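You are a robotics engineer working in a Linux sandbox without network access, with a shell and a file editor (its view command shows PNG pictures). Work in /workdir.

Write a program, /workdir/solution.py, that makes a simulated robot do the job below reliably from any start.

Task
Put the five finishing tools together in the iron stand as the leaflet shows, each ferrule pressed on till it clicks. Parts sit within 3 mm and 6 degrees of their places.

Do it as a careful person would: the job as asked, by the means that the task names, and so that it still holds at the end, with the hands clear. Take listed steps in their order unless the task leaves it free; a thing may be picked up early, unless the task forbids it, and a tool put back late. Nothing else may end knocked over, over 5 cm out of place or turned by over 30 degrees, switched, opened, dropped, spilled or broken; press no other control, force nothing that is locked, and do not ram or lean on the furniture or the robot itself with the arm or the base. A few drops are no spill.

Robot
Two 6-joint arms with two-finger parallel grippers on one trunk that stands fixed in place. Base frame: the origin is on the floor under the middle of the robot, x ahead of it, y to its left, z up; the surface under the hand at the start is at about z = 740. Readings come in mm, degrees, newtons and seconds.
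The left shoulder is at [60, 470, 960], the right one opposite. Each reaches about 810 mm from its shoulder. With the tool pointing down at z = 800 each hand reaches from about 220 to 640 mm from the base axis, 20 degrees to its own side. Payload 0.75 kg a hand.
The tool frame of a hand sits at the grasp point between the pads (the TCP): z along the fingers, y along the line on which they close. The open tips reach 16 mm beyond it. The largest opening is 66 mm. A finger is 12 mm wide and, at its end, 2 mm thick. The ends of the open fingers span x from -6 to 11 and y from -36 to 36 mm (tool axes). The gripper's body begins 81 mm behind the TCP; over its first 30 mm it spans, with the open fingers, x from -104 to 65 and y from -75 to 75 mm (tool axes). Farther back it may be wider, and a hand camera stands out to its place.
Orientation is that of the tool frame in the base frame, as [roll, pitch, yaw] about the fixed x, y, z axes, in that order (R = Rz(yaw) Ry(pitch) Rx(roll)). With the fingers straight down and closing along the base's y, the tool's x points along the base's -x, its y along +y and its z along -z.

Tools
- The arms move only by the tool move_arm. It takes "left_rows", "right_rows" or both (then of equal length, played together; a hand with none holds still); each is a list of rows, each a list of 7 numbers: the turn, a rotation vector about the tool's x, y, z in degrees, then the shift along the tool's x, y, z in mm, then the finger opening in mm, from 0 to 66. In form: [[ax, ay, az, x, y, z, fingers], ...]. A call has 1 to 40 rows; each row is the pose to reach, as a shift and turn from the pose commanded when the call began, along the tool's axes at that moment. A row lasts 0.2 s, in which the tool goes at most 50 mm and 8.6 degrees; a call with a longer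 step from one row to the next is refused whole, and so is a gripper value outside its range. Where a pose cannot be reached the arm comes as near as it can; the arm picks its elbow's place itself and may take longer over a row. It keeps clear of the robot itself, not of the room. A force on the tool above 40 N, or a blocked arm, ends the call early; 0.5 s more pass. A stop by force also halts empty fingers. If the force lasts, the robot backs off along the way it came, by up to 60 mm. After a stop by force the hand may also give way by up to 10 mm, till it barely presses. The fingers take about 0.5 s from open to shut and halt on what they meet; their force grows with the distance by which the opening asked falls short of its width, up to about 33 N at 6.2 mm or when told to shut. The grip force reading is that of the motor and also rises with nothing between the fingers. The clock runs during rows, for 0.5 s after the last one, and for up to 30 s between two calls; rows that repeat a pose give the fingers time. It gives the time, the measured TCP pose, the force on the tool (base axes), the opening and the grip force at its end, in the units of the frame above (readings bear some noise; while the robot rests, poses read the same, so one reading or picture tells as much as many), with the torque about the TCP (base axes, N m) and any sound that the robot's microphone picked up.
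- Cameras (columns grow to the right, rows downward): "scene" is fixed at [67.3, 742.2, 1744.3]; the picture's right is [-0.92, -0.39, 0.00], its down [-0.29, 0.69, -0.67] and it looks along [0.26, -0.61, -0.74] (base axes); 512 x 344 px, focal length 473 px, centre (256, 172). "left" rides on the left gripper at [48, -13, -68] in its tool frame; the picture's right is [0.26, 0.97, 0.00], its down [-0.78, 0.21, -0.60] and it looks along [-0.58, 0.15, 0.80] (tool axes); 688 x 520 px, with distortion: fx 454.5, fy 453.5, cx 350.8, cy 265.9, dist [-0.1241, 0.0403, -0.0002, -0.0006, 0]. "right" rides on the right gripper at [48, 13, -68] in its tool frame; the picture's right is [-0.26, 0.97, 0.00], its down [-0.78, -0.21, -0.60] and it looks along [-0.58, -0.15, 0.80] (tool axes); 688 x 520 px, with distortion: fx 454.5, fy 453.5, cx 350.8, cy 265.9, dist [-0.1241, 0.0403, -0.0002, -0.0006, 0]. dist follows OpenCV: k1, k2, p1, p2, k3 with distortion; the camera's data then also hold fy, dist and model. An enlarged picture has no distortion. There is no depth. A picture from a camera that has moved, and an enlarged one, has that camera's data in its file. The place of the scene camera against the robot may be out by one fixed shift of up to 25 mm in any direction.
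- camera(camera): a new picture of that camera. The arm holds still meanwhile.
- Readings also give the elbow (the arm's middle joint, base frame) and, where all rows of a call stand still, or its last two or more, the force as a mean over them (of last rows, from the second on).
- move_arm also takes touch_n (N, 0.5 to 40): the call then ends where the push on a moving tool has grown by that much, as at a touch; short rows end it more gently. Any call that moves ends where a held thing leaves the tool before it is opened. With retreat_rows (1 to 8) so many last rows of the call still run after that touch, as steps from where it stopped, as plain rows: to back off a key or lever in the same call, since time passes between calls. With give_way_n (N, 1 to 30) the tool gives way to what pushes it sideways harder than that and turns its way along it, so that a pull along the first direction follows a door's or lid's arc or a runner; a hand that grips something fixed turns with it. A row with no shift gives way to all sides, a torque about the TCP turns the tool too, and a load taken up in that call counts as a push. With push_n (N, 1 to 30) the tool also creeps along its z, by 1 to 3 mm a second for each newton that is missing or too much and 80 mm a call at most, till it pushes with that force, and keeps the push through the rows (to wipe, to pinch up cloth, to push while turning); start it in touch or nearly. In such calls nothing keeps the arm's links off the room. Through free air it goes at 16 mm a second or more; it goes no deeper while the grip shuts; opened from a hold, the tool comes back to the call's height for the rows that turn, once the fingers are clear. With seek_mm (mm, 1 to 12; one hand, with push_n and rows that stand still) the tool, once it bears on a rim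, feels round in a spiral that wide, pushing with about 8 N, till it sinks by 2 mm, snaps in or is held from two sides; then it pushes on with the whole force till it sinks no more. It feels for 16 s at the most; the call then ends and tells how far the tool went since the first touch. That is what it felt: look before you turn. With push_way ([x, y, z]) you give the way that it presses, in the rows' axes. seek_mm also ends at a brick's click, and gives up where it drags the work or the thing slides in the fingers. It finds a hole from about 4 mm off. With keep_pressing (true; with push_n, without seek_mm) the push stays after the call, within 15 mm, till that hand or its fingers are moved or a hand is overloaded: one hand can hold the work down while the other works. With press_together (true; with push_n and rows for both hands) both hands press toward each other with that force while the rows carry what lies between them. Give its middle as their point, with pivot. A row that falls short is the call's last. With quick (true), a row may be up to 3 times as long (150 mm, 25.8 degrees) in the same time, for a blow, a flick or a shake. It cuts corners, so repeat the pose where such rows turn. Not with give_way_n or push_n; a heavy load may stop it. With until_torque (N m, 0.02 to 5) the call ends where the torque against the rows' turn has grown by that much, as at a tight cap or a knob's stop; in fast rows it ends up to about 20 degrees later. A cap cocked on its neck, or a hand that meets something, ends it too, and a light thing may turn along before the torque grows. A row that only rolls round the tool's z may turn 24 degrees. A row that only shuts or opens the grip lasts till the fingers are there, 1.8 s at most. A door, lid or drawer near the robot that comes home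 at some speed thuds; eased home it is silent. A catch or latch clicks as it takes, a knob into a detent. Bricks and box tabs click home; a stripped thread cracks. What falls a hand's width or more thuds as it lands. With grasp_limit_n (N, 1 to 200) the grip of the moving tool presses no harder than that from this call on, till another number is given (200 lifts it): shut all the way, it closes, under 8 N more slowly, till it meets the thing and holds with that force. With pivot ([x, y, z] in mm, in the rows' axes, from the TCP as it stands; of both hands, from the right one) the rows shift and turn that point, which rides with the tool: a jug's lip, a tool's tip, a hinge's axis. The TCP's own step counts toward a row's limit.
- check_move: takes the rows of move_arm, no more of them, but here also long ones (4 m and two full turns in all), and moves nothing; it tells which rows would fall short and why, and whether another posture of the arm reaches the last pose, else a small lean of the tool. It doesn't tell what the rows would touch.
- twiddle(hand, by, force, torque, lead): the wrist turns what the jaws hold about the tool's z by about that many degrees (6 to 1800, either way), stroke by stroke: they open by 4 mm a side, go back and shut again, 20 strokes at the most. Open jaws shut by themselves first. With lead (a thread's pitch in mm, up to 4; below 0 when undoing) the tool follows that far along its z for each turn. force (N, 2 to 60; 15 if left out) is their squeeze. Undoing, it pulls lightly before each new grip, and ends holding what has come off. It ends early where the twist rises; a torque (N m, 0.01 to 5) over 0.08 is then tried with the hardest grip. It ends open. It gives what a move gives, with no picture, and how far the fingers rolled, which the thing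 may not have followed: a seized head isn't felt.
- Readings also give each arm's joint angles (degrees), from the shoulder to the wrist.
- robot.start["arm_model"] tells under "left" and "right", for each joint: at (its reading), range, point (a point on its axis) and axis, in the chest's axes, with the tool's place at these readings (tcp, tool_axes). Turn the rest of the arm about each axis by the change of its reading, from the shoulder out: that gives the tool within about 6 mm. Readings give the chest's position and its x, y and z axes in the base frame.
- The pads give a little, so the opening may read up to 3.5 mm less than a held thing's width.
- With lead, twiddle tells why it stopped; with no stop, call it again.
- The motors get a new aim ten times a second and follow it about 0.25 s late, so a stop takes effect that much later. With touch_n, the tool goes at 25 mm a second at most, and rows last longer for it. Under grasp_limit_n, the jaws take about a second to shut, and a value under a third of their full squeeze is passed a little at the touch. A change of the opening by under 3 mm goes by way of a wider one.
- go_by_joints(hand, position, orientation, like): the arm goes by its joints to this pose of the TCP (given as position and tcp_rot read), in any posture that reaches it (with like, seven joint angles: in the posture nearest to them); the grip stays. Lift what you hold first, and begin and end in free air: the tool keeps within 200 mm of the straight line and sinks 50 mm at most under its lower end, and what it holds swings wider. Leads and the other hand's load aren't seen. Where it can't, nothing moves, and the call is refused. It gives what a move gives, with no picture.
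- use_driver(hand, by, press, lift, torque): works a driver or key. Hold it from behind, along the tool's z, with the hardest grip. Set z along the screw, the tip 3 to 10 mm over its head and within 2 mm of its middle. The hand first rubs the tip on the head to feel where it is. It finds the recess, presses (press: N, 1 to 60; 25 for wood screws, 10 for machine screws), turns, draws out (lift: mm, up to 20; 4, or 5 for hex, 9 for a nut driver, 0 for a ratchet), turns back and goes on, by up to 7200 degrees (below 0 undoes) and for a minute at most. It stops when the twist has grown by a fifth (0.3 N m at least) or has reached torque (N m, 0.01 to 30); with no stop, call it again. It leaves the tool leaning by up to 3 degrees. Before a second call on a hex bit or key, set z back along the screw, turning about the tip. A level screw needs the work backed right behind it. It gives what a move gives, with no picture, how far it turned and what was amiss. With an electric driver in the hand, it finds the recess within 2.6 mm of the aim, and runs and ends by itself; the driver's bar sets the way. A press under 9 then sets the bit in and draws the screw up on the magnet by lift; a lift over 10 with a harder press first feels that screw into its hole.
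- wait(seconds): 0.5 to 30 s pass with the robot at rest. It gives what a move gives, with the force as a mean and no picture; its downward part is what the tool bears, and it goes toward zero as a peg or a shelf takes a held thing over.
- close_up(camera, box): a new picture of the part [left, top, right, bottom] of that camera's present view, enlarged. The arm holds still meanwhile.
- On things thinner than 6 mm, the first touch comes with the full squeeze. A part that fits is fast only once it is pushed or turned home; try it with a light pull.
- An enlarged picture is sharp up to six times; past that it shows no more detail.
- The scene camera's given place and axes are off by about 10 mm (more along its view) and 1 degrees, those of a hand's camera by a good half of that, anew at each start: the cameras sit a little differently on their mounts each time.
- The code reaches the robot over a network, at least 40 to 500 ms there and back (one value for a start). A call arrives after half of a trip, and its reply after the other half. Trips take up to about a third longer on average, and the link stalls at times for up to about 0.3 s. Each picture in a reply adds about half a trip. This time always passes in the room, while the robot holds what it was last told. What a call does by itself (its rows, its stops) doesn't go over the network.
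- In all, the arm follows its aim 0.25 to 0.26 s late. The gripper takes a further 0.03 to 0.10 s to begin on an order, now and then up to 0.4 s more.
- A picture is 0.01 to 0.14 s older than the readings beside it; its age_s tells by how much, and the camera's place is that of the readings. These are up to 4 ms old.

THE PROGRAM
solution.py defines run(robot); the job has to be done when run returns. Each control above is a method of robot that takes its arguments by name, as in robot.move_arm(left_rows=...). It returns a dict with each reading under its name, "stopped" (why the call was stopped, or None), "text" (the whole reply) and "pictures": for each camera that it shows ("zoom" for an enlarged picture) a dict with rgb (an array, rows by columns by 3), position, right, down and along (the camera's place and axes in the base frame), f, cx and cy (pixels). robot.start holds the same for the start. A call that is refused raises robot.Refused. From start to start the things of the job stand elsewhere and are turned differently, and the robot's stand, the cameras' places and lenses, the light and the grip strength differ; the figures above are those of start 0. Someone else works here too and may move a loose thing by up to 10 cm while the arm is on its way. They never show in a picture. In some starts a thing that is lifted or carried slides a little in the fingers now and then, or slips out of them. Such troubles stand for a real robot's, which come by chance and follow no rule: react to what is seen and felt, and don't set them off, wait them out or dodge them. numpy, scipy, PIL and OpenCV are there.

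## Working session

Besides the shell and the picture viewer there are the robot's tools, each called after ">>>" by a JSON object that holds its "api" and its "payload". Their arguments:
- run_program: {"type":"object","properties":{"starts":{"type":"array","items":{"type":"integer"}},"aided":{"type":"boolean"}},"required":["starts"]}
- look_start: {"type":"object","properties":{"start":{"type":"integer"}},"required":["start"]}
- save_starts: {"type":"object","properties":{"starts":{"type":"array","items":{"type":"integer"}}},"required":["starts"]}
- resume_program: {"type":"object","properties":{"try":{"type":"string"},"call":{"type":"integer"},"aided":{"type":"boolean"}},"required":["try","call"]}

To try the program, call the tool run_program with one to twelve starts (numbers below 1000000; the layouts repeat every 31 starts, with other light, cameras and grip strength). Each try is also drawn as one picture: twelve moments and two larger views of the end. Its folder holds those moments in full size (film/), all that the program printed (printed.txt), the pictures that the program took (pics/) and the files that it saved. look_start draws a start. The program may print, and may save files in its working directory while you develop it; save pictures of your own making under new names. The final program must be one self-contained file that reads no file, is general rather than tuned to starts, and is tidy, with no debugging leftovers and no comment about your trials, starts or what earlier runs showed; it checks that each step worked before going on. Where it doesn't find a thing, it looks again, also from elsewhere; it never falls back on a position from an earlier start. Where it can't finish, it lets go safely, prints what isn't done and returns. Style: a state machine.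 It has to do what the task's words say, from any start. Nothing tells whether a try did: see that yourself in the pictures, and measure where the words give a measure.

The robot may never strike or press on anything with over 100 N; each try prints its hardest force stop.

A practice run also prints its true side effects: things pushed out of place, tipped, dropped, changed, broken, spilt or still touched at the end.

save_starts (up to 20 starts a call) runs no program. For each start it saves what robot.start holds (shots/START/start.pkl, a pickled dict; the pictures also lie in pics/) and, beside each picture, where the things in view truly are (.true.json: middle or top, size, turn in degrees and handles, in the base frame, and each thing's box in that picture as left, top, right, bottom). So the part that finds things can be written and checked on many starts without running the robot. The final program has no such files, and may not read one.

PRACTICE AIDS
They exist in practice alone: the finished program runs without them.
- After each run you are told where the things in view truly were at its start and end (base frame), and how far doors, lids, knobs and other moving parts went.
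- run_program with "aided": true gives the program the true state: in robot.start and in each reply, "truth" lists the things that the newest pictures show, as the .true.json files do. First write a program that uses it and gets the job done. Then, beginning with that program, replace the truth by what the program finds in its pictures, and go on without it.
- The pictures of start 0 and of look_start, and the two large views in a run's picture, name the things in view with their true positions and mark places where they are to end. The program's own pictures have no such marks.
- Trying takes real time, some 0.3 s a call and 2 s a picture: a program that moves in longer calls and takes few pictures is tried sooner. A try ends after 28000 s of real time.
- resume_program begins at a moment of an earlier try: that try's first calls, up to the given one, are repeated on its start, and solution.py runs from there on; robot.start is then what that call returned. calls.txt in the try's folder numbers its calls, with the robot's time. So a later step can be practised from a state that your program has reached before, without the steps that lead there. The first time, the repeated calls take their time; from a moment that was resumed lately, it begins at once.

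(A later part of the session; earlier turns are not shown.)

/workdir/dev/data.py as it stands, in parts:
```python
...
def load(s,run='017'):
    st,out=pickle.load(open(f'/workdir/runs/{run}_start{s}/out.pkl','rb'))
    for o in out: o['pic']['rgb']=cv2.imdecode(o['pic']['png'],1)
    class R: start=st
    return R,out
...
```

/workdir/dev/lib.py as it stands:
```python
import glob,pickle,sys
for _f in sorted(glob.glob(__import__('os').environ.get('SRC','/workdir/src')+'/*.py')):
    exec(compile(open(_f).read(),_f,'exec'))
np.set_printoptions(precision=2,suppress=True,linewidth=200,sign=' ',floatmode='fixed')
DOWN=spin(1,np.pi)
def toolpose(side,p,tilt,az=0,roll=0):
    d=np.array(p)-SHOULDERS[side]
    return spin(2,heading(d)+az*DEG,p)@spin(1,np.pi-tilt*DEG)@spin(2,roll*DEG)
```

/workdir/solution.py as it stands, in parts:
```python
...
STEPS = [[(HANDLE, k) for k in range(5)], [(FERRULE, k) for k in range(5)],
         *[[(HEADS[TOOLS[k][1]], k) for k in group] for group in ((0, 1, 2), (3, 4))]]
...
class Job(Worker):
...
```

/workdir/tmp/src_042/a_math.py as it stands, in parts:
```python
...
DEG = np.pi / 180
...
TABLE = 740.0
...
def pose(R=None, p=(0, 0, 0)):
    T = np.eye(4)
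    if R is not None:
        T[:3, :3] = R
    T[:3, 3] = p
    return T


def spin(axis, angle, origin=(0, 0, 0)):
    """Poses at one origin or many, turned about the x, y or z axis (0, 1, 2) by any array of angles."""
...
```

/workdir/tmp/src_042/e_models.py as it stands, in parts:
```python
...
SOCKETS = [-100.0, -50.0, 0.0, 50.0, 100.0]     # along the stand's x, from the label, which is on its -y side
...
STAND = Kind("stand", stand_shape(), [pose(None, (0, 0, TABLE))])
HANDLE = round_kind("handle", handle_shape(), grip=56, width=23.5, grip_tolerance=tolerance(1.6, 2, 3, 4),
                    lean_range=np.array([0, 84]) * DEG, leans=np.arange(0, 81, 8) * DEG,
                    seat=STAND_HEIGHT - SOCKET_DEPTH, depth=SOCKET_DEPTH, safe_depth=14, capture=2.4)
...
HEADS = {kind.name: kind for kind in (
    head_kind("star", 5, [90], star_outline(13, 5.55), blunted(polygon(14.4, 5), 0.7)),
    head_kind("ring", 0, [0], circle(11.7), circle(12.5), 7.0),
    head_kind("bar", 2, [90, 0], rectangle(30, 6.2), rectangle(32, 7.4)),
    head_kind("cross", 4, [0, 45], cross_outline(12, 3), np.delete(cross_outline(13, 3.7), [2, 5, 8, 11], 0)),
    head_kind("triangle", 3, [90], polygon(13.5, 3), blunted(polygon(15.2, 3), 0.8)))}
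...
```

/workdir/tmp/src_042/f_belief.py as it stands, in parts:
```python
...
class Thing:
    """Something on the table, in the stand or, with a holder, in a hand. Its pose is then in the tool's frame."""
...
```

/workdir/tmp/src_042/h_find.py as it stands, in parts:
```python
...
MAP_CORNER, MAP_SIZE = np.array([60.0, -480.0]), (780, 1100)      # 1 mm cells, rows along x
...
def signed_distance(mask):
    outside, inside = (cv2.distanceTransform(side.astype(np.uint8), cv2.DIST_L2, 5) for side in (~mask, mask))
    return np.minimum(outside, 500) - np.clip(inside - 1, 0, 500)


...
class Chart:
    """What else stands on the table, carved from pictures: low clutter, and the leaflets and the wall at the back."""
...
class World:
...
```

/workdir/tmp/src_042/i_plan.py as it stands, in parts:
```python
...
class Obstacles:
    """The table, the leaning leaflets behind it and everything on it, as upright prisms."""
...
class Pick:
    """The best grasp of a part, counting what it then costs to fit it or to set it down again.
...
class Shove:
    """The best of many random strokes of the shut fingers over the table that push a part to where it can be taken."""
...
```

>>> {"api": "run_program", "payload": {"starts": [196,197]}}

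```text
start 196: the program ran to its end; ended at 1029 s after 725 calls; force stops 0; side effects: none; picture: runs/043_start196/film.png
truly, at the start (base frame, mm): iron tool stand middle [560.0, 80.0, 757.0], turned -90.0 degrees; red handle middle [383.0, 174.0, 785.0], turned -113.0 degrees; star head middle [471.0, -45.0, 749.0], turned 95.0 degrees; yellow handle middle [629.0, 304.0, 785.0], turned -90.0 degrees; ring head middle [416.0, -39.0, 748.0], turned -157.0 degrees; green handle middle [309.0, 274.0, 785.0], turned -121.0 degrees; bar head middle [634.0, 98.0, 746.0], turned -78.0 degrees; blue handle middle [410.0, 381.0, 785.0], turned -139.0 degrees; cross head middle [503.0, -191.0, 748.0], turned 127.0 degrees; white handle middle [437.0, 94.0, 785.0], turned 60.0 degrees; triangle head middle [600.0, -163.0, 750.0], turned -103.0 degrees; ferrule middle [488.0, 157.0, 747.0], turned 98.0 degrees; ferrule middle [473.0, 38.0, 747.0], turned 34.0 degrees; ferrule middle [445.0, 180.0, 747.0], turned -12.0 degrees; ferrule middle [590.0, 311.0, 747.0], turned -67.0 degrees; ferrule middle [323.0, -80.0, 747.0], turned 156.0 degrees
truly, at the end (base frame, mm): iron tool stand middle [560.0, 80.0, 757.0], turned -90.0 degrees; red handle middle [560.0, 180.0, 795.0], turned -105.0 degrees; star head middle [559.0, 180.0, 845.0], turned 126.0 degrees; yellow handle middle [560.0, 130.0, 795.0], turned -72.0 degrees; ring head middle [560.0, 131.0, 845.0], turned 131.0 degrees; green handle middle [560.0, 80.0, 795.0], turned -42.0 degrees; bar head middle [560.0, 80.0, 845.0], turned 88.0 degrees; blue handle middle [560.0, 30.0, 795.0], turned 124.0 degrees; cross head middle [561.0, 30.0, 845.0], turned 90.0 degrees; white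 handle middle [560.0, -20.0, 795.0], turned 59.0 degrees; triangle head middle [558.0, -23.0, 845.0], turned 149.0 degrees; ferrule middle [560.0, 180.0, 833.0], turned 60.0 degrees; ferrule middle [560.0, 130.0, 833.0], turned 23.0 degrees; ferrule middle [560.0, -20.0, 833.0], turned -21.0 degrees; ferrule middle [560.0, 80.0, 833.0], turned -75.0 degrees; ferrule middle [560.0, 30.0, 833.0], turned 145.0 degrees
truly, parts that move: brown mailer left inner wall turns from 90 (shut) to 0 (open) degrees: -0 at the start, -0 to -0 on the way, -0 at the end

start 197: the program ran to its end; ended at 1324 s after 742 calls; force stops 0; side effects: none; picture: runs/043_start197/film.png
truly, at the start (base frame, mm): iron tool stand middle [513.0, 241.0, 757.0], turned 175.0 degrees; red handle middle [601.0, 308.0, 785.0], turned 103.0 degrees; star head middle [561.0, -186.0, 749.0], turned -102.0 degrees; yellow handle middle [382.0, 163.0, 785.0], turned 112.0 degrees; ring head middle [544.0, -134.0, 748.0], turned 85.0 degrees; green handle middle [522.0, 178.0, 785.0], turned -179.0 degrees; bar head middle [395.0, -48.0, 746.0], turned 1.0 degrees; blue handle middle [379.0, 375.0, 785.0], turned -142.0 degrees; cross head middle [421.0, -161.0, 748.0], turned -169.0 degrees; white handle middle [453.0, 370.0, 785.0], turned 163.0 degrees; triangle head middle [506.0, 34.0, 750.0], turned -23.0 degrees; ferrule middle [592.0, 168.0, 747.0], turned -95.0 degrees; ferrule middle [548.0, 133.0, 747.0], turned 75.0 degrees; ferrule middle [502.0, 307.0, 747.0], turned 89.0 degrees; ferrule middle [597.0, 105.0, 747.0], turned -119.0 degrees; ferrule middle [500.0, 128.0, 747.0], turned -165.0 degrees
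truly, at the end (base frame, mm): iron tool stand middle [513.0, 241.0, 757.0], turned 175.0 degrees; red handle middle [613.0, 232.0, 795.0], turned 98.0 degrees; star head middle [613.0, 233.0, 845.0], turned 32.0 degrees; yellow handle middle [563.0, 236.0, 795.0], turned 126.0 degrees; ring head middle [563.0, 236.0, 845.0], turned 0.0 degrees; green handle middle [513.0, 241.0, 795.0], turned 59.0 degrees; bar head middle [513.0, 241.0, 845.0], turned -5.0 degrees; blue handle middle [463.0, 245.0, 795.0], turned -157.0 degrees; cross head middle [463.0, 245.0, 845.0], turned -5.0 degrees; white handle middle [413.0, 250.0, 795.0], turned 4.0 degrees; triangle head middle [413.0, 246.0, 845.0], turned 175.0 degrees; ferrule middle [463.0, 245.0, 833.0], turned 114.0 degrees; ferrule middle [413.0, 250.0, 833.0], turned 35.0 degrees; ferrule middle [513.0, 241.0, 833.0], turned -40.0 degrees; ferrule middle [563.0, 236.0, 833.0], turned -112.0 degrees; ferrule middle [613.0, 232.0, 833.0], turned -132.0 degrees
truly, parts that move: brown mailer left inner wall turns from 90 (shut) to 0 (open) degrees: -0 at the start, -0 to -0 on the way, -0 at the end; brown mailer left wall top turns from 90 (shut) to 0 (open) degrees: -0 at the start, -0 to -0 on the way, -0 at the end
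```

```bash
cd /workdir && ls -la --time-style=full-iso runs/043_start196 | head; ls -la --time-style=full-iso runs/043_start196/pics | sed -n '4p;$p'; cp solution.py tmp/final_043.py
cat >> dev/inject.py <<'E'
STEPS[2:]=[STEPS[2]+STEPS[3]]
_fe=Job.fetch_early
def _fetch(j):
    s=STEPS[2]; STEPS[2]=s[:3]
    try: return _fe(j)
    finally: STEPS[2]=s
Job.fetch_early=_fetch
E
cat dev/snap.py; cat src/g_fit.py
```

```text
total 1704
drwxr-xr-x   4 agent agent    4096 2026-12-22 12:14:50.072469927 +0000 .
drwxr-xr-x 188 agent agent    4096 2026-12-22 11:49:57.756432190 +0000 ..
-rw-r--r--   1 agent agent   14861 1970-01-01 00:00:00.000000000 +0000 calls.txt
drwxr-xr-x   2 agent agent    4096 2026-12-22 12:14:50.012469925 +0000 film
-rw-r--r--   1 agent agent 1556397 1970-01-01 00:00:00.000000000 +0000 film.png
drwxr-xr-x   2 agent agent   16384 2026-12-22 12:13:59.245559873 +0000 pics
-rw-r--r--   1 agent agent       0 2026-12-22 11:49:58.349101848 +0000 printed.txt
-rw-r--r--   1 agent agent  142913 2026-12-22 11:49:57.762602142 +0000 solution.py
-rw-r--r-- 1 agent agent    276 1970-01-01 00:00:00.000000000 +0000 000_left.json
-rw-r--r-- 1 agent agent 446987 1970-01-01 00:00:00.000000000 +0000 777_zoom.png
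import sys,os,pickle,glob
sys.path.insert(0,'/workdir/dev')
from lib import *
from mont import mont
import lib
KINDS={'stand':STAND,'handle':HANDLE,'ferrule':FERRULE,**HEADS}
class U(pickle.Unpickler):
    def persistent_load(s,p):
        if p[0]=='kind': return KINDS[p[1]]
        if p[0]=='class': return getattr(lib,p[1])
        if p[0]=='chart':
            c=Chart()
            if s.chart:
                z=np.load(s.dir+'/chart.npz'); c.clutter=z['clutter']; c.wall=z['wall'].astype(np.float32); old=Chart.carve; Chart.carve=staticmethod(lambda _:(c.clutter,c.wall<=0)); c=Chart([1]); Chart.carve=staticmethod(old)
            return c
        return None
_blank=Chart()
def load(run,n,chart=False):
    d=(glob.glob(f'/workdir/runs/{run}')+glob.glob(f'/workdir/tmp/{run}'))[0]
    u=U(open(f'{d}/snap/{n}.pkl','rb')); u.dir=d; u.chart=chart
    w,h,data=u.load(); data['rgb']=cv2.imdecode(data['png'],1)
    for t in w.things:
        for k,v in vars(Thing(STAND,np.eye(4))).items(): vars(t).setdefault(k,v)
    return w,h,data
def draw(shot,things,scale=1,gam=.7):
    im=cv2.resize((255*(shot.picture.rgb/255.)**gam).astype(np.uint8),None,fx=scale,fy=scale,interpolation=cv2.INTER_CUBIC)
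    shot.settle()
    for t in things:
        X,u,n=shot.outline(t.kind.shape,t.pose,shot.screens(t,t.pose))
        for a in u: cv2.circle(im,tuple(int(v) for v in np.round(((a+.5)*scale-.5)*8)),8,(0,255,255) if not t.holder else (255,0,255),-1,cv2.LINE_AA,3)
    return im
def view(run,n,scale=1):
    w,h,d=load(run,n); sh=w.digest(h,d)
    return draw(sh,w.things+[sh.fingers],scale)
if __name__=='__main__':
    ns=sys.argv[2:]
    mont([view(sys.argv[1],n) for n in ns],min(2,len(ns)) if len(ns)<5 else 3,688 if len(ns)<5 else 560,ns)
# ---------------------------------------------------------------------------------------------------------------------
# Laying shapes onto pictures
# ---------------------------------------------------------------------------------------------------------------------

class Shot:
    """A picture from a hand's camera, with the things that may show in it and the blocks that may hide them."""

    def __init__(self, hand, data, things, blocks):
        self.hand, self.q, self.things, self.blocks = hand, hand.q, things, blocks
        self.picture = Picture(data)
        self.fingers = Thing(Kind("fingers", finger_shape(round(hand.width, 1))), np.eye(4))
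        self.fingers.holder = hand
        self.fields, self.fits = {}, {}
        tint = tints(self.picture.rgb)
        first = hand.table_tint is None
        hand.table_tint = table_tint(tint, TABLE_TINT if first else hand.table_tint, 0.1 if first else 0.035)
        tint -= hand.table_tint.astype(np.float32)
        self.paints = paints(tint)
        self.brass = self.painted("yellow") & brassy(tint)

    def settle(self):
        """Takes the camera and the things from the belief as it now is."""
        self.camera = self.hand.camera()
        self.eye, self.to_camera = self.camera[:3, 3], inv(self.camera)
        self.poses = {thing: thing.pose for thing in [self.fingers, *self.things, *self.blocks]}

    def shed(self):
        """Frees the memory that only fitting needs."""
        self.picture, self.fields = Picture(self.picture.data), {}
        return self

    def pixels(self, points):
        return self.picture.project(apply(self.to_camera, points))

    def in_view(self, points):
        local = apply(self.to_camera, points)
        return (local[..., 2] > 0.6 * norm(local)) & self.picture.inside(self.picture.project(local))

    def may_show(self, thing):
        middle, radius = apply(self.to_camera @ self.poses[thing], thing.kind.shape.middle), thing.kind.shape.radius
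        border = -(radius + 15) * self.picture.focal[0] / max(middle[2] - radius, 1)
        return middle[2] + radius > 0.6 * norm(middle) and self.picture.inside(self.picture.project(middle), border)

    def plainly_shows(self, thing):
        corners = apply(thing.pose, thing.kind.shape.corners)
        return self.in_view(corners).all() and self.hidden(corners, self.screens(thing, thing.pose)).mean() < 0.25

    def painted(self, *names):
        return np.isin(self.paints, [PAINTS.index(name) for name in names])

    def shares(self, pixels):
        """How much of each paint there is at some pixels."""
        counts = np.bincount(sample(self.paints, pixels, cv2.INTER_NEAREST), minlength=len(PAINTS))
        return dict(zip(PAINTS, counts / max(len(pixels), 1)))

    def on_level(self, pixels, height):
        """Where the rays through pixels meet a level at a height over the table."""
        rays = self.picture.rays(pixels) @ self.camera[:3, :3].T
        return self.eye + rays * (TABLE + height - self.eye[2]) / np.minimum(rays[..., 2:], -0.05)

    def scale(self, point):
        """Pixels to the mm."""
        return self.picture.focal[0] / max(apply(self.to_camera, point)[2], 40)

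    def screens(self, thing, T):
        """The others that may hide some of a thing at a pose."""
        def cone(shape, place):
            sight = apply(place, shape.middle) - self.eye
            return unit(sight), np.arcsin(min((shape.radius + 4) / norm(sight), 1)) * 1.1

        axis, angle = cone(thing.kind.shape, T)
        cones = {other: cone(other.kind.shape, place) for other, place in self.poses.items() if other is not thing}
        return [other for other, (way, width) in cones.items() if way @ axis > np.cos(min(angle + width, np.pi))]

    def hidden(self, points, screens):
        hidden = np.zeros(len(points), bool)
        for other in screens:
            into = inv(self.poses[other])
            grow = 0.7 if other is self.fingers else 0.3
            hidden |= other.kind.shape.hides(apply(into, self.eye), apply(into, points), grow)
        return hidden

    def outline(self, shape, T, screens, level=0):
        """The edge points of a shape that show: in the base frame, in the picture, and their normals there."""
        points, pixels, normals = self.picture.halved(level).outline(shape, self.to_camera @ T, 3)
        points = apply(T, points)
        shown = ~self.hidden(points, screens)
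        return points[shown], pixels[shown], normals[shown]

    def silhouette(self, thing, grow=0):
        """A mask of the picture where a thing is."""
        mask = np.zeros(self.picture.rgb.shape[:2], np.uint8)
        for piece in [thing.kind.shape.corners] if thing.kind is FERRULE else thing.kind.shape.pieces:
            corners = apply(self.to_camera @ thing.pose, piece)
            if len(corners) == 8:
                corners = np.concatenate([np.linspace(corners, other, 7) for other in corners]).reshape(-1, 3)
            corners = corners[corners[:, 2] > 0.55 * norm(corners)]
            if len(corners) > 2:
                hull = cv2.convexHull(np.round(self.picture.project(corners)).astype(np.int32))
                cv2.fillConvexPoly(mask, hull, 1)
                cv2.polylines(mask, [hull], True, 1, 2 * grow + 1)
        return mask.view(bool)

    def field(self, level):
        if level not in self.fields:
            self.fields[level] = cv2.GaussianBlur(edge_field(self.picture.halved(level).tone), (0, 0), 0.9)
        return self.fields[level]

    def motion(self, T, points, normals, level=0):
        """How far nudges of a thing at T move its points along directions in the picture."""
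        local = apply(self.to_camera, points)
        picture = self.picture.halved(level)
        gradient = np.c_[normals, -(normals * local[:, :2]).sum(1) / local[:, 2]] * picture.focal[0] / local[:, 2:]
        gradient *= 1 + 2 * picture.dist[0] * (local[:, :2] ** 2).sum(1, keepdims=True) / local[:, 2:] ** 2 * 0.7
        gradient = gradient @ self.camera[:3, :3].T
        return np.c_[gradient, np.cross(points - T[:3, 3], gradient)]

    def roughly(self, shape, T):
        """How well a shape lies on the picture's edges, at the best of some shifts by a few mm."""
        level = int(np.clip(np.log2(self.scale(T[:3, 3]) / 0.65), 0, 3))
        _, pixels, normals = self.picture.halved(level).outline(shape, self.to_camera @ T, 2.5, exact=False)
        shifts = np.array(list(itertools.product(range(-4, 5), repeat=2)))
        field = sample(self.field(level), pixels + shifts[:, None])
        return (field * doubled(normals)).sum((1, 2)).max() / (len(pixels) + 8)

    def misfit(self, shape, T, instead=None):
        """The share of a shape's area in which the picture shows brass beyond it or no brass in it."""
        thing = Thing(Kind("trial", shape), T)
        own = self.silhouette(thing)
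        near = cv2.dilate(own.view(np.uint8), np.ones((int(7 * self.scale(T[:3, 3])),) * 2)).view(bool)
        for other in set(self.screens(thing, T)) - {instead}:
            near &= ~self.silhouette(other, 1)
        wrong = np.where(own, self.painted("table"), self.painted("yellow")) & near
        return cv2.erode(wrong.view(np.uint8), np.ones((2, 2))).sum() / max((own & near).sum(), 1)

    def search(self, kind, T, doubt, screens, count):
        """The few likeliest poses near T, by trying all shifts of a few bent outlines; and the picture level used."""
        shape = kind.shape
        points, pixels, normals = self.outline(shape, T, screens)
        if len(points) < 10:
            return [], 0
        moves = np.stack([self.motion(T, points, normals * 0 + way) for way in np.eye(2)], 1)
        shift = moves.mean(0)
        blur = shift @ doubt @ shift.T
        root = np.linalg.cholesky(doubt)
        _, sizes, modes = np.linalg.svd(np.einsum("px,pxn->pn", normals, moves - shift) @ root, full_matrices=False)
        sizes /= np.sqrt(len(points))
        wide = np.sqrt(np.linalg.eigvalsh(blur)[-1])
        coarsest = np.log2(self.scale(points.mean(0)) * min(shape.radius, 22) / 14)
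        level = int(np.clip(min(np.log2(max(wide / 4, sizes[0])), coarsest), 0, 3))
        if max(wide, sizes[0]) < 1.2 * 2 ** level:
            return [T], level

        reach = int(min(3 * wide / 2 ** level, 90)) + 2
        field = np.pad(self.field(level), ((reach, reach), (reach, reach), (0, 0)))
        offsets = np.stack(np.meshgrid(*[np.arange(-reach, reach + 1)] * 2), -1) * 2 ** level
        penalty = 0.008 * (offsets @ np.linalg.inv(blur + np.eye(2)) * offsets).sum(-1)
        some = slice(None, None, len(points) // 90 + 1)
        local, ways = apply(inv(T), points[some]), doubled(normals[some])
        steps = [min(int(size / 2 ** level / 1.1), most) for size, most in zip(sizes, (6, 2, 1))]
        picture, found = self.picture.halved(level), []
        for amounts in itertools.product(*[np.arange(-k, k + 1) * 2.6 / (k + 0.5) for k in steps]):
            if norm(amounts) < 2.7:
                bend = root @ (np.array(amounts) @ modes[:3])
                bent = nudged(T, bend - doubt @ shift.T @ np.linalg.solve(blur, shift @ bend))
                spots = picture.project(apply(self.to_camera @ bent, local))
                score = -penalty - 0.008 * norm(amounts) ** 2
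                for (x, y), way in zip(np.clip(np.round(spots), 0, picture.size - 1).astype(int), ways / len(ways)):
                    score += field[y:y + 2 * reach + 1, x:x + 2 * reach + 1] @ way
                offset = offsets.reshape(-1, 2)[score.argmax()]
                sight = spots.mean(0) + [[0, 0], offset / 2 ** level]
                swing = pose(turn_onto(*picture.rays(sight)))
                found.append((score.max(), self.camera @ swing @ self.to_camera @ bent))
        return [place for _, place in sorted(found, key=lambda option: -option[0])[:count]], level

    def fit(self, thing, doubt, count=1, pinned=False, instead=None):
        """The best fit of a thing within a doubt about its pose, or None where too little of it would show.
        Pinned, its place in the picture is about right even though the camera's is in doubt."""
        kind, T = thing.kind, thing.pose
        screens = lambda place: [other for other in self.screens(thing, place) if other is not instead]
        sight = unit(thing.middle - self.eye)
        across = np.c_[np.linalg.svd(sight[None])[2][1:], np.zeros((2, 3))] @ transport(thing.middle - T[:3, 3])
        if pinned:
            doubt = np.linalg.inv(np.linalg.inv(doubt) + across.T @ across / 3.5 ** 2)
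        starts, level = self.search(kind, T, doubt, screens(T), count)
        fits = [Fit(self, kind, T, doubt, start, screens(start), level) for start in starts]
        return max((fit for fit in fits if fit.count), key=lambda fit: fit.agreement, default=None)


class Fit:
    """A shape laid onto a picture's edges: its pose, how well the edges agree with it and what they tell."""

    def __init__(self, shot, kind, expected, doubt, T, screens, coarse):
        self.kind, self.expected, self.count, self.agreement = kind, expected, 0, 0.0
        scale = shot.scale(apply(T, kind.shape.middle))
        prior = np.linalg.inv(doubt)
        finer = [(level, blur) for level in range(coarse, -1, -1) for blur in (1.3, 0.9)]
        for level, blur in [(coarse, 2.6), (coarse, 1.8), *finer]:
            blur += 0.05 * scale / 2 ** level
            points, pixels, normals = shot.outline(kind.shape, T, screens, level)
            if len(points) < 8:
                return
            offsets, strengths = shot.picture.halved(level).edge_candidates(pixels, normals, int(2.5 * blur) + 2)
            best = (np.log(strengths + 1e-3) - offsets ** 2 / (4 * blur ** 2)).argmax(1)
            rest, strength = offsets[np.arange(len(best)), best], strengths[np.arange(len(best)), best]
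            weights = np.clip((strength - 1.3) / 3, 0, 1) / (1 + (rest / blur) ** 2 / 2) ** 2
            J = np.c_[shot.motion(T, points, normals, level), np.ones(len(points))]     # last: all edges seem fatter
            if kind.fold == 0:
                J[:, 3:6] -= np.outer(J[:, 3:6] @ T[:3, 2], T[:3, 2])
            weighted = J.T * weights * min(1, 60 / len(points)) / (0.5 * blur) ** 2
            H, g = weighted @ J, weighted @ rest
            share = H[:6, 6] / (H[6, 6] + 1 / 0.35 ** 2)
            H, g = H[:6, :6] - np.outer(share, H[6, :6]), g[:6] - share * g[6]
            step = np.linalg.solve(H + prior, g + prior @ gap(T, expected))
            T = nudged(T, step)
        self.pose, self.count, self.agreement = T, len(points), weights.mean()
        self.heights, self.weights = apply(inv(T), points)[:, 2], weights
        self.shown = len(points) / len(shot.outline(kind.shape, T, [])[0].tolist() or [0])
        self.whole = self.shown * shot.in_view(apply(T, kind.shape.corners)).mean()
        self.shares = shot.shares(pixels - normals * max(1.2 * scale, 2))
        self.seen = shot.to_camera @ T
        self.beyond = np.linalg.solve(H + 1e-3 * prior, g - H @ step)       # what the edges alone would add
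        floor = spread(0.02 + 3e-4 * norm(T[:3, 3] - shot.eye), 0.05)
        self.information = np.linalg.solve(np.eye(6) + H @ floor, H)

    @property
    def telling(self):
        """Whether enough of the shape would show to judge by."""
        return self.count >= 25 and self.shown >= 0.2

    @property
    def good(self):
        return self.telling and self.agreement > (0.5 if self.shown > 0.4 else 0.6)

    @property
    def balanced(self):
        """The agreement of a part, with its lower end counting for a good third however little of it shows."""
        low = self.heights < self.kind.grip
        return np.average(self.weights, weights=np.where(low, max(0.7 * (~low).sum() / (low.sum() + 2), 1), 1))

    @property
    def in_place(self):
        """Whether a part's grip has stayed about where it was expected, and its outline is not a finger's."""
        return norm(apply(self.pose - self.expected, self.kind.grip * UP)) < 6 and self.shares["dark"] < 0.6

    def observer(self, hand, thing):
        def observe():
            T = thing.pose
            return gap(T, hand.camera() @ self.seen) + self.beyond, relative_rows(hand, thing)
        return observe

    def surprise(self, hand, thing, slack=0.0):
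        """The squared distance of the fit from the belief, in standard deviations."""
        rest, H = self.observer(hand, thing)()
        doubt = H @ hand.belief.P @ H.T + slack
        return rest @ np.linalg.solve(np.eye(6) + self.information @ doubt, self.information @ rest)


def relative_rows(hand, thing):
    """How the errors nudge a thing as seen from a hand's camera."""
    return thing.rows(hand.belief) - hand.camera_rows(thing.pose[:3, 3])


def relative_doubt(hand, thing):
    H = relative_rows(hand, thing)
    return H @ hand.belief.P @ H.T


def slack_of(thing):
    """A thing's freedom in the base's axes."""
    A = in_axes(thing.holder.tool()[:3, :3]) if thing.holder else np.eye(6)
    return A @ thing.freedom @ A.T
```

```bash
cd /workdir && ls runs/024_start38 runs/019_start0; cat > tmp/beh.py <<'E'
import sys,time; sys.path.insert(0,'dev')
from lib import *
import lib
for r in ('024_start38','024_start35','024_start33'):
    try:
        w=np.load(f'runs/{r}/chart.npz')['wall']; print(r,[int((w[:,y+480]<=0).argmax()+60) for y in (-150,-50,30,130,250)])
    except Exception as e: print(r,e)
start=pickle.load(open('shots/0/start.pkl','rb'))
world=World(SimpleNamespace(start=start))
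def chart(line):
    c=Chart(); c.clutter[:]=0; c.clutter[:115]=101
    c.wall=signed_distance(np.broadcast_to(np.arange(780)[:,None]+60>line,MAP_SIZE)); return c
cases=[('ring',(492,26,96),(602,-16,108)),('star',(510,30,-90),(609,-6,165)),('bar',(510,30,-90),(614,83,-18)),('ring',(510,30,-90),(610,-8,-126)),('bar',(560,80,-90),(630,13,-70)),('triangle',(507,39,-90),(577,-4,116)),('ring',(560,80,-90),(663,101,-19))]
for name,s,h in cases:
    kind=HEADS[name]; S=spin(2,s[2]*DEG,(*s[:2],TABLE)); stand=Thing(STAND,S); c=chart(s[0]+int(sys.argv[1]))
    part=Thing(kind,spin(2,(h[2]-90)*DEG,(*h[:2],0))@kind.rests[0])
    hs=[Thing(HANDLE,S@pose(None,(x,0,10))) for x in SOCKETS]
    out=[]; t=time.time()
    for gone in [(),(0,),(4,),(0,1),(3,4),(0,1,2),(2,3,4),(0,1,2,3,4)]:
        ob=Obstacles([stand]+[x for k,x in enumerate(hs) if k not in gone],c)
        out.append(f'{gone}:{Pick(world.hands,ob,part,count=12000).cost:.0f}')
    ob=Obstacles([stand]+hs,c)
    print(name,s,h,*out,'shove',round(Shove(world.hands,ob,part).cost,1),f'{time.time()-t:.0f}s',flush=True)
E
OMP_NUM_THREADS=1 python tmp/beh.py 128
```

```text
runs/019_start0:
calls.txt
chart.npz
film.png
log.txt
printed.txt
solution.py

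runs/024_start38:
calls.txt
chart.npz
film.png
log.txt
nudges.txt
printed.txt
solution.py
024_start38 [622, 622, 622, 624, 624]
024_start35 [742, 620, 620, 620, 620]
024_start33 [628, 628, 626, 626, 734]
ring (492, 26, 96) (602, -16, 108) ():17 (0,):12 (4,):17 (0, 1):11 (3, 4):17 (0, 1, 2):11 (2, 3, 4):17 (0, 1, 2, 3, 4):11 shove 21.3 5s
star (510, 30, -90) (609, -6, 165) ():inf (0,):inf (4,):26 (0, 1):inf (3, 4):14 (0, 1, 2):inf (2, 3, 4):14 (0, 1, 2, 3, 4):14 shove 31.4 6s
bar (510, 30, -90) (614, 83, -18) ():18 (0,):13 (4,):18 (0, 1):13 (3, 4):18 (0, 1, 2):13 (2, 3, 4):18 (0, 1, 2, 3, 4):13 shove 21.0 12s
ring (510, 30, -90) (610, -8, -126) ():143 (0,):143 (4,):102 (0, 1):143 (3, 4):71 (0, 1, 2):143 (2, 3, 4):71 (0, 1, 2, 3, 4):71 shove 31.8 4s
bar (560, 80, -90) (630, 13, -70) ():inf (0,):inf (4,):inf (0, 1):inf (3, 4):inf (0, 1, 2):inf (2, 3, 4):inf (0, 1, 2, 3, 4):inf shove inf 4s
triangle (507, 39, -90) (577, -4, 116) ():40 (0,):40 (4,):21 (0, 1):40 (3, 4):14 (0, 1, 2):52 (2, 3, 4):13 (0, 1, 2, 3, 4):13 shove 29.1 6s
ring (560, 80, -90) (663, 101, -19) ():inf (0,):33 (4,):inf (0, 1):15 (3, 4):inf (0, 1, 2):14 (2, 3, 4):inf (0, 1, 2, 3, 4):14 shove 32.3 5s
```

```bash
cd /workdir && OMP_NUM_THREADS=1 python tmp/beh.py 113 | tail -7; OMP_NUM_THREADS=1 python tmp/beh.py 119 | tail -7
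```

```text
ring (492, 26, 96) (602, -16, 108) ():126 (0,):23 (4,):126 (0, 1):22 (3, 4):126 (0, 1, 2):21 (2, 3, 4):63 (0, 1, 2, 3, 4):21 shove inf 6s
star (510, 30, -90) (609, -6, 165) ():inf (0,):inf (4,):54 (0, 1):inf (3, 4):14 (0, 1, 2):inf (2, 3, 4):14 (0, 1, 2, 3, 4):14 shove 33.6 6s
bar (510, 30, -90) (614, 83, -18) ():55 (0,):16 (4,):55 (0, 1):16 (3, 4):55 (0, 1, 2):16 (2, 3, 4):55 (0, 1, 2, 3, 4):16 shove 35.0 7s
ring (510, 30, -90) (610, -8, -126) ():143 (0,):143 (4,):102 (0, 1):143 (3, 4):71 (0, 1, 2):143 (2, 3, 4):71 (0, 1, 2, 3, 4):71 shove inf 4s
bar (560, 80, -90) (630, 13, -70) ():inf (0,):inf (4,):inf (0, 1):inf (3, 4):inf (0, 1, 2):inf (2, 3, 4):inf (0, 1, 2, 3, 4):inf shove inf 3s
triangle (507, 39, -90) (577, -4, 116) ():52 (0,):52 (4,):23 (0, 1):52 (3, 4):14 (0, 1, 2):52 (2, 3, 4):13 (0, 1, 2, 3, 4):13 shove 29.6 5s
ring (560, 80, -90) (663, 101, -19) ():inf (0,):33 (4,):inf (0, 1):15 (3, 4):inf (0, 1, 2):15 (2, 3, 4):inf (0, 1, 2, 3, 4):15 shove inf 5s
ring (492, 26, 96) (602, -16, 108) ():72 (0,):22 (4,):72 (0, 1):17 (3, 4):72 (0, 1, 2):17 (2, 3, 4):18 (0, 1, 2, 3, 4):17 shove inf 6s
star (510, 30, -90) (609, -6, 165) ():inf (0,):inf (4,):37 (0, 1):inf (3, 4):14 (0, 1, 2):inf (2, 3, 4):14 (0, 1, 2, 3, 4):14 shove 32.7 6s
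bar (510, 30, -90) (614, 83, -18) ():19 (0,):13 (4,):19 (0, 1):13 (3, 4):19 (0, 1, 2):13 (2, 3, 4):19 (0, 1, 2, 3, 4):13 shove 23.7 7s
ring (510, 30, -90) (610, -8, -126) ():143 (0,):143 (4,):102 (0, 1):143 (3, 4):71 (0, 1, 2):143 (2, 3, 4):71 (0, 1, 2, 3, 4):71 shove inf 4s
bar (560, 80, -90) (630, 13, -70) ():inf (0,):inf (4,):inf (0, 1):inf (3, 4):inf (0, 1, 2):inf (2, 3, 4):inf (0, 1, 2, 3, 4):inf shove inf 4s
triangle (507, 39, -90) (577, -4, 116) ():40 (0,):40 (4,):21 (0, 1):40 (3, 4):14 (0, 1, 2):52 (2, 3, 4):13 (0, 1, 2, 3, 4):13 shove 29.1 5s
ring (560, 80, -90) (663, 101, -19) ():inf (0,):33 (4,):inf (0, 1):15 (3, 4):inf (0, 1, 2):14 (2, 3, 4):inf (0, 1, 2, 3, 4):14 shove inf 5s
```

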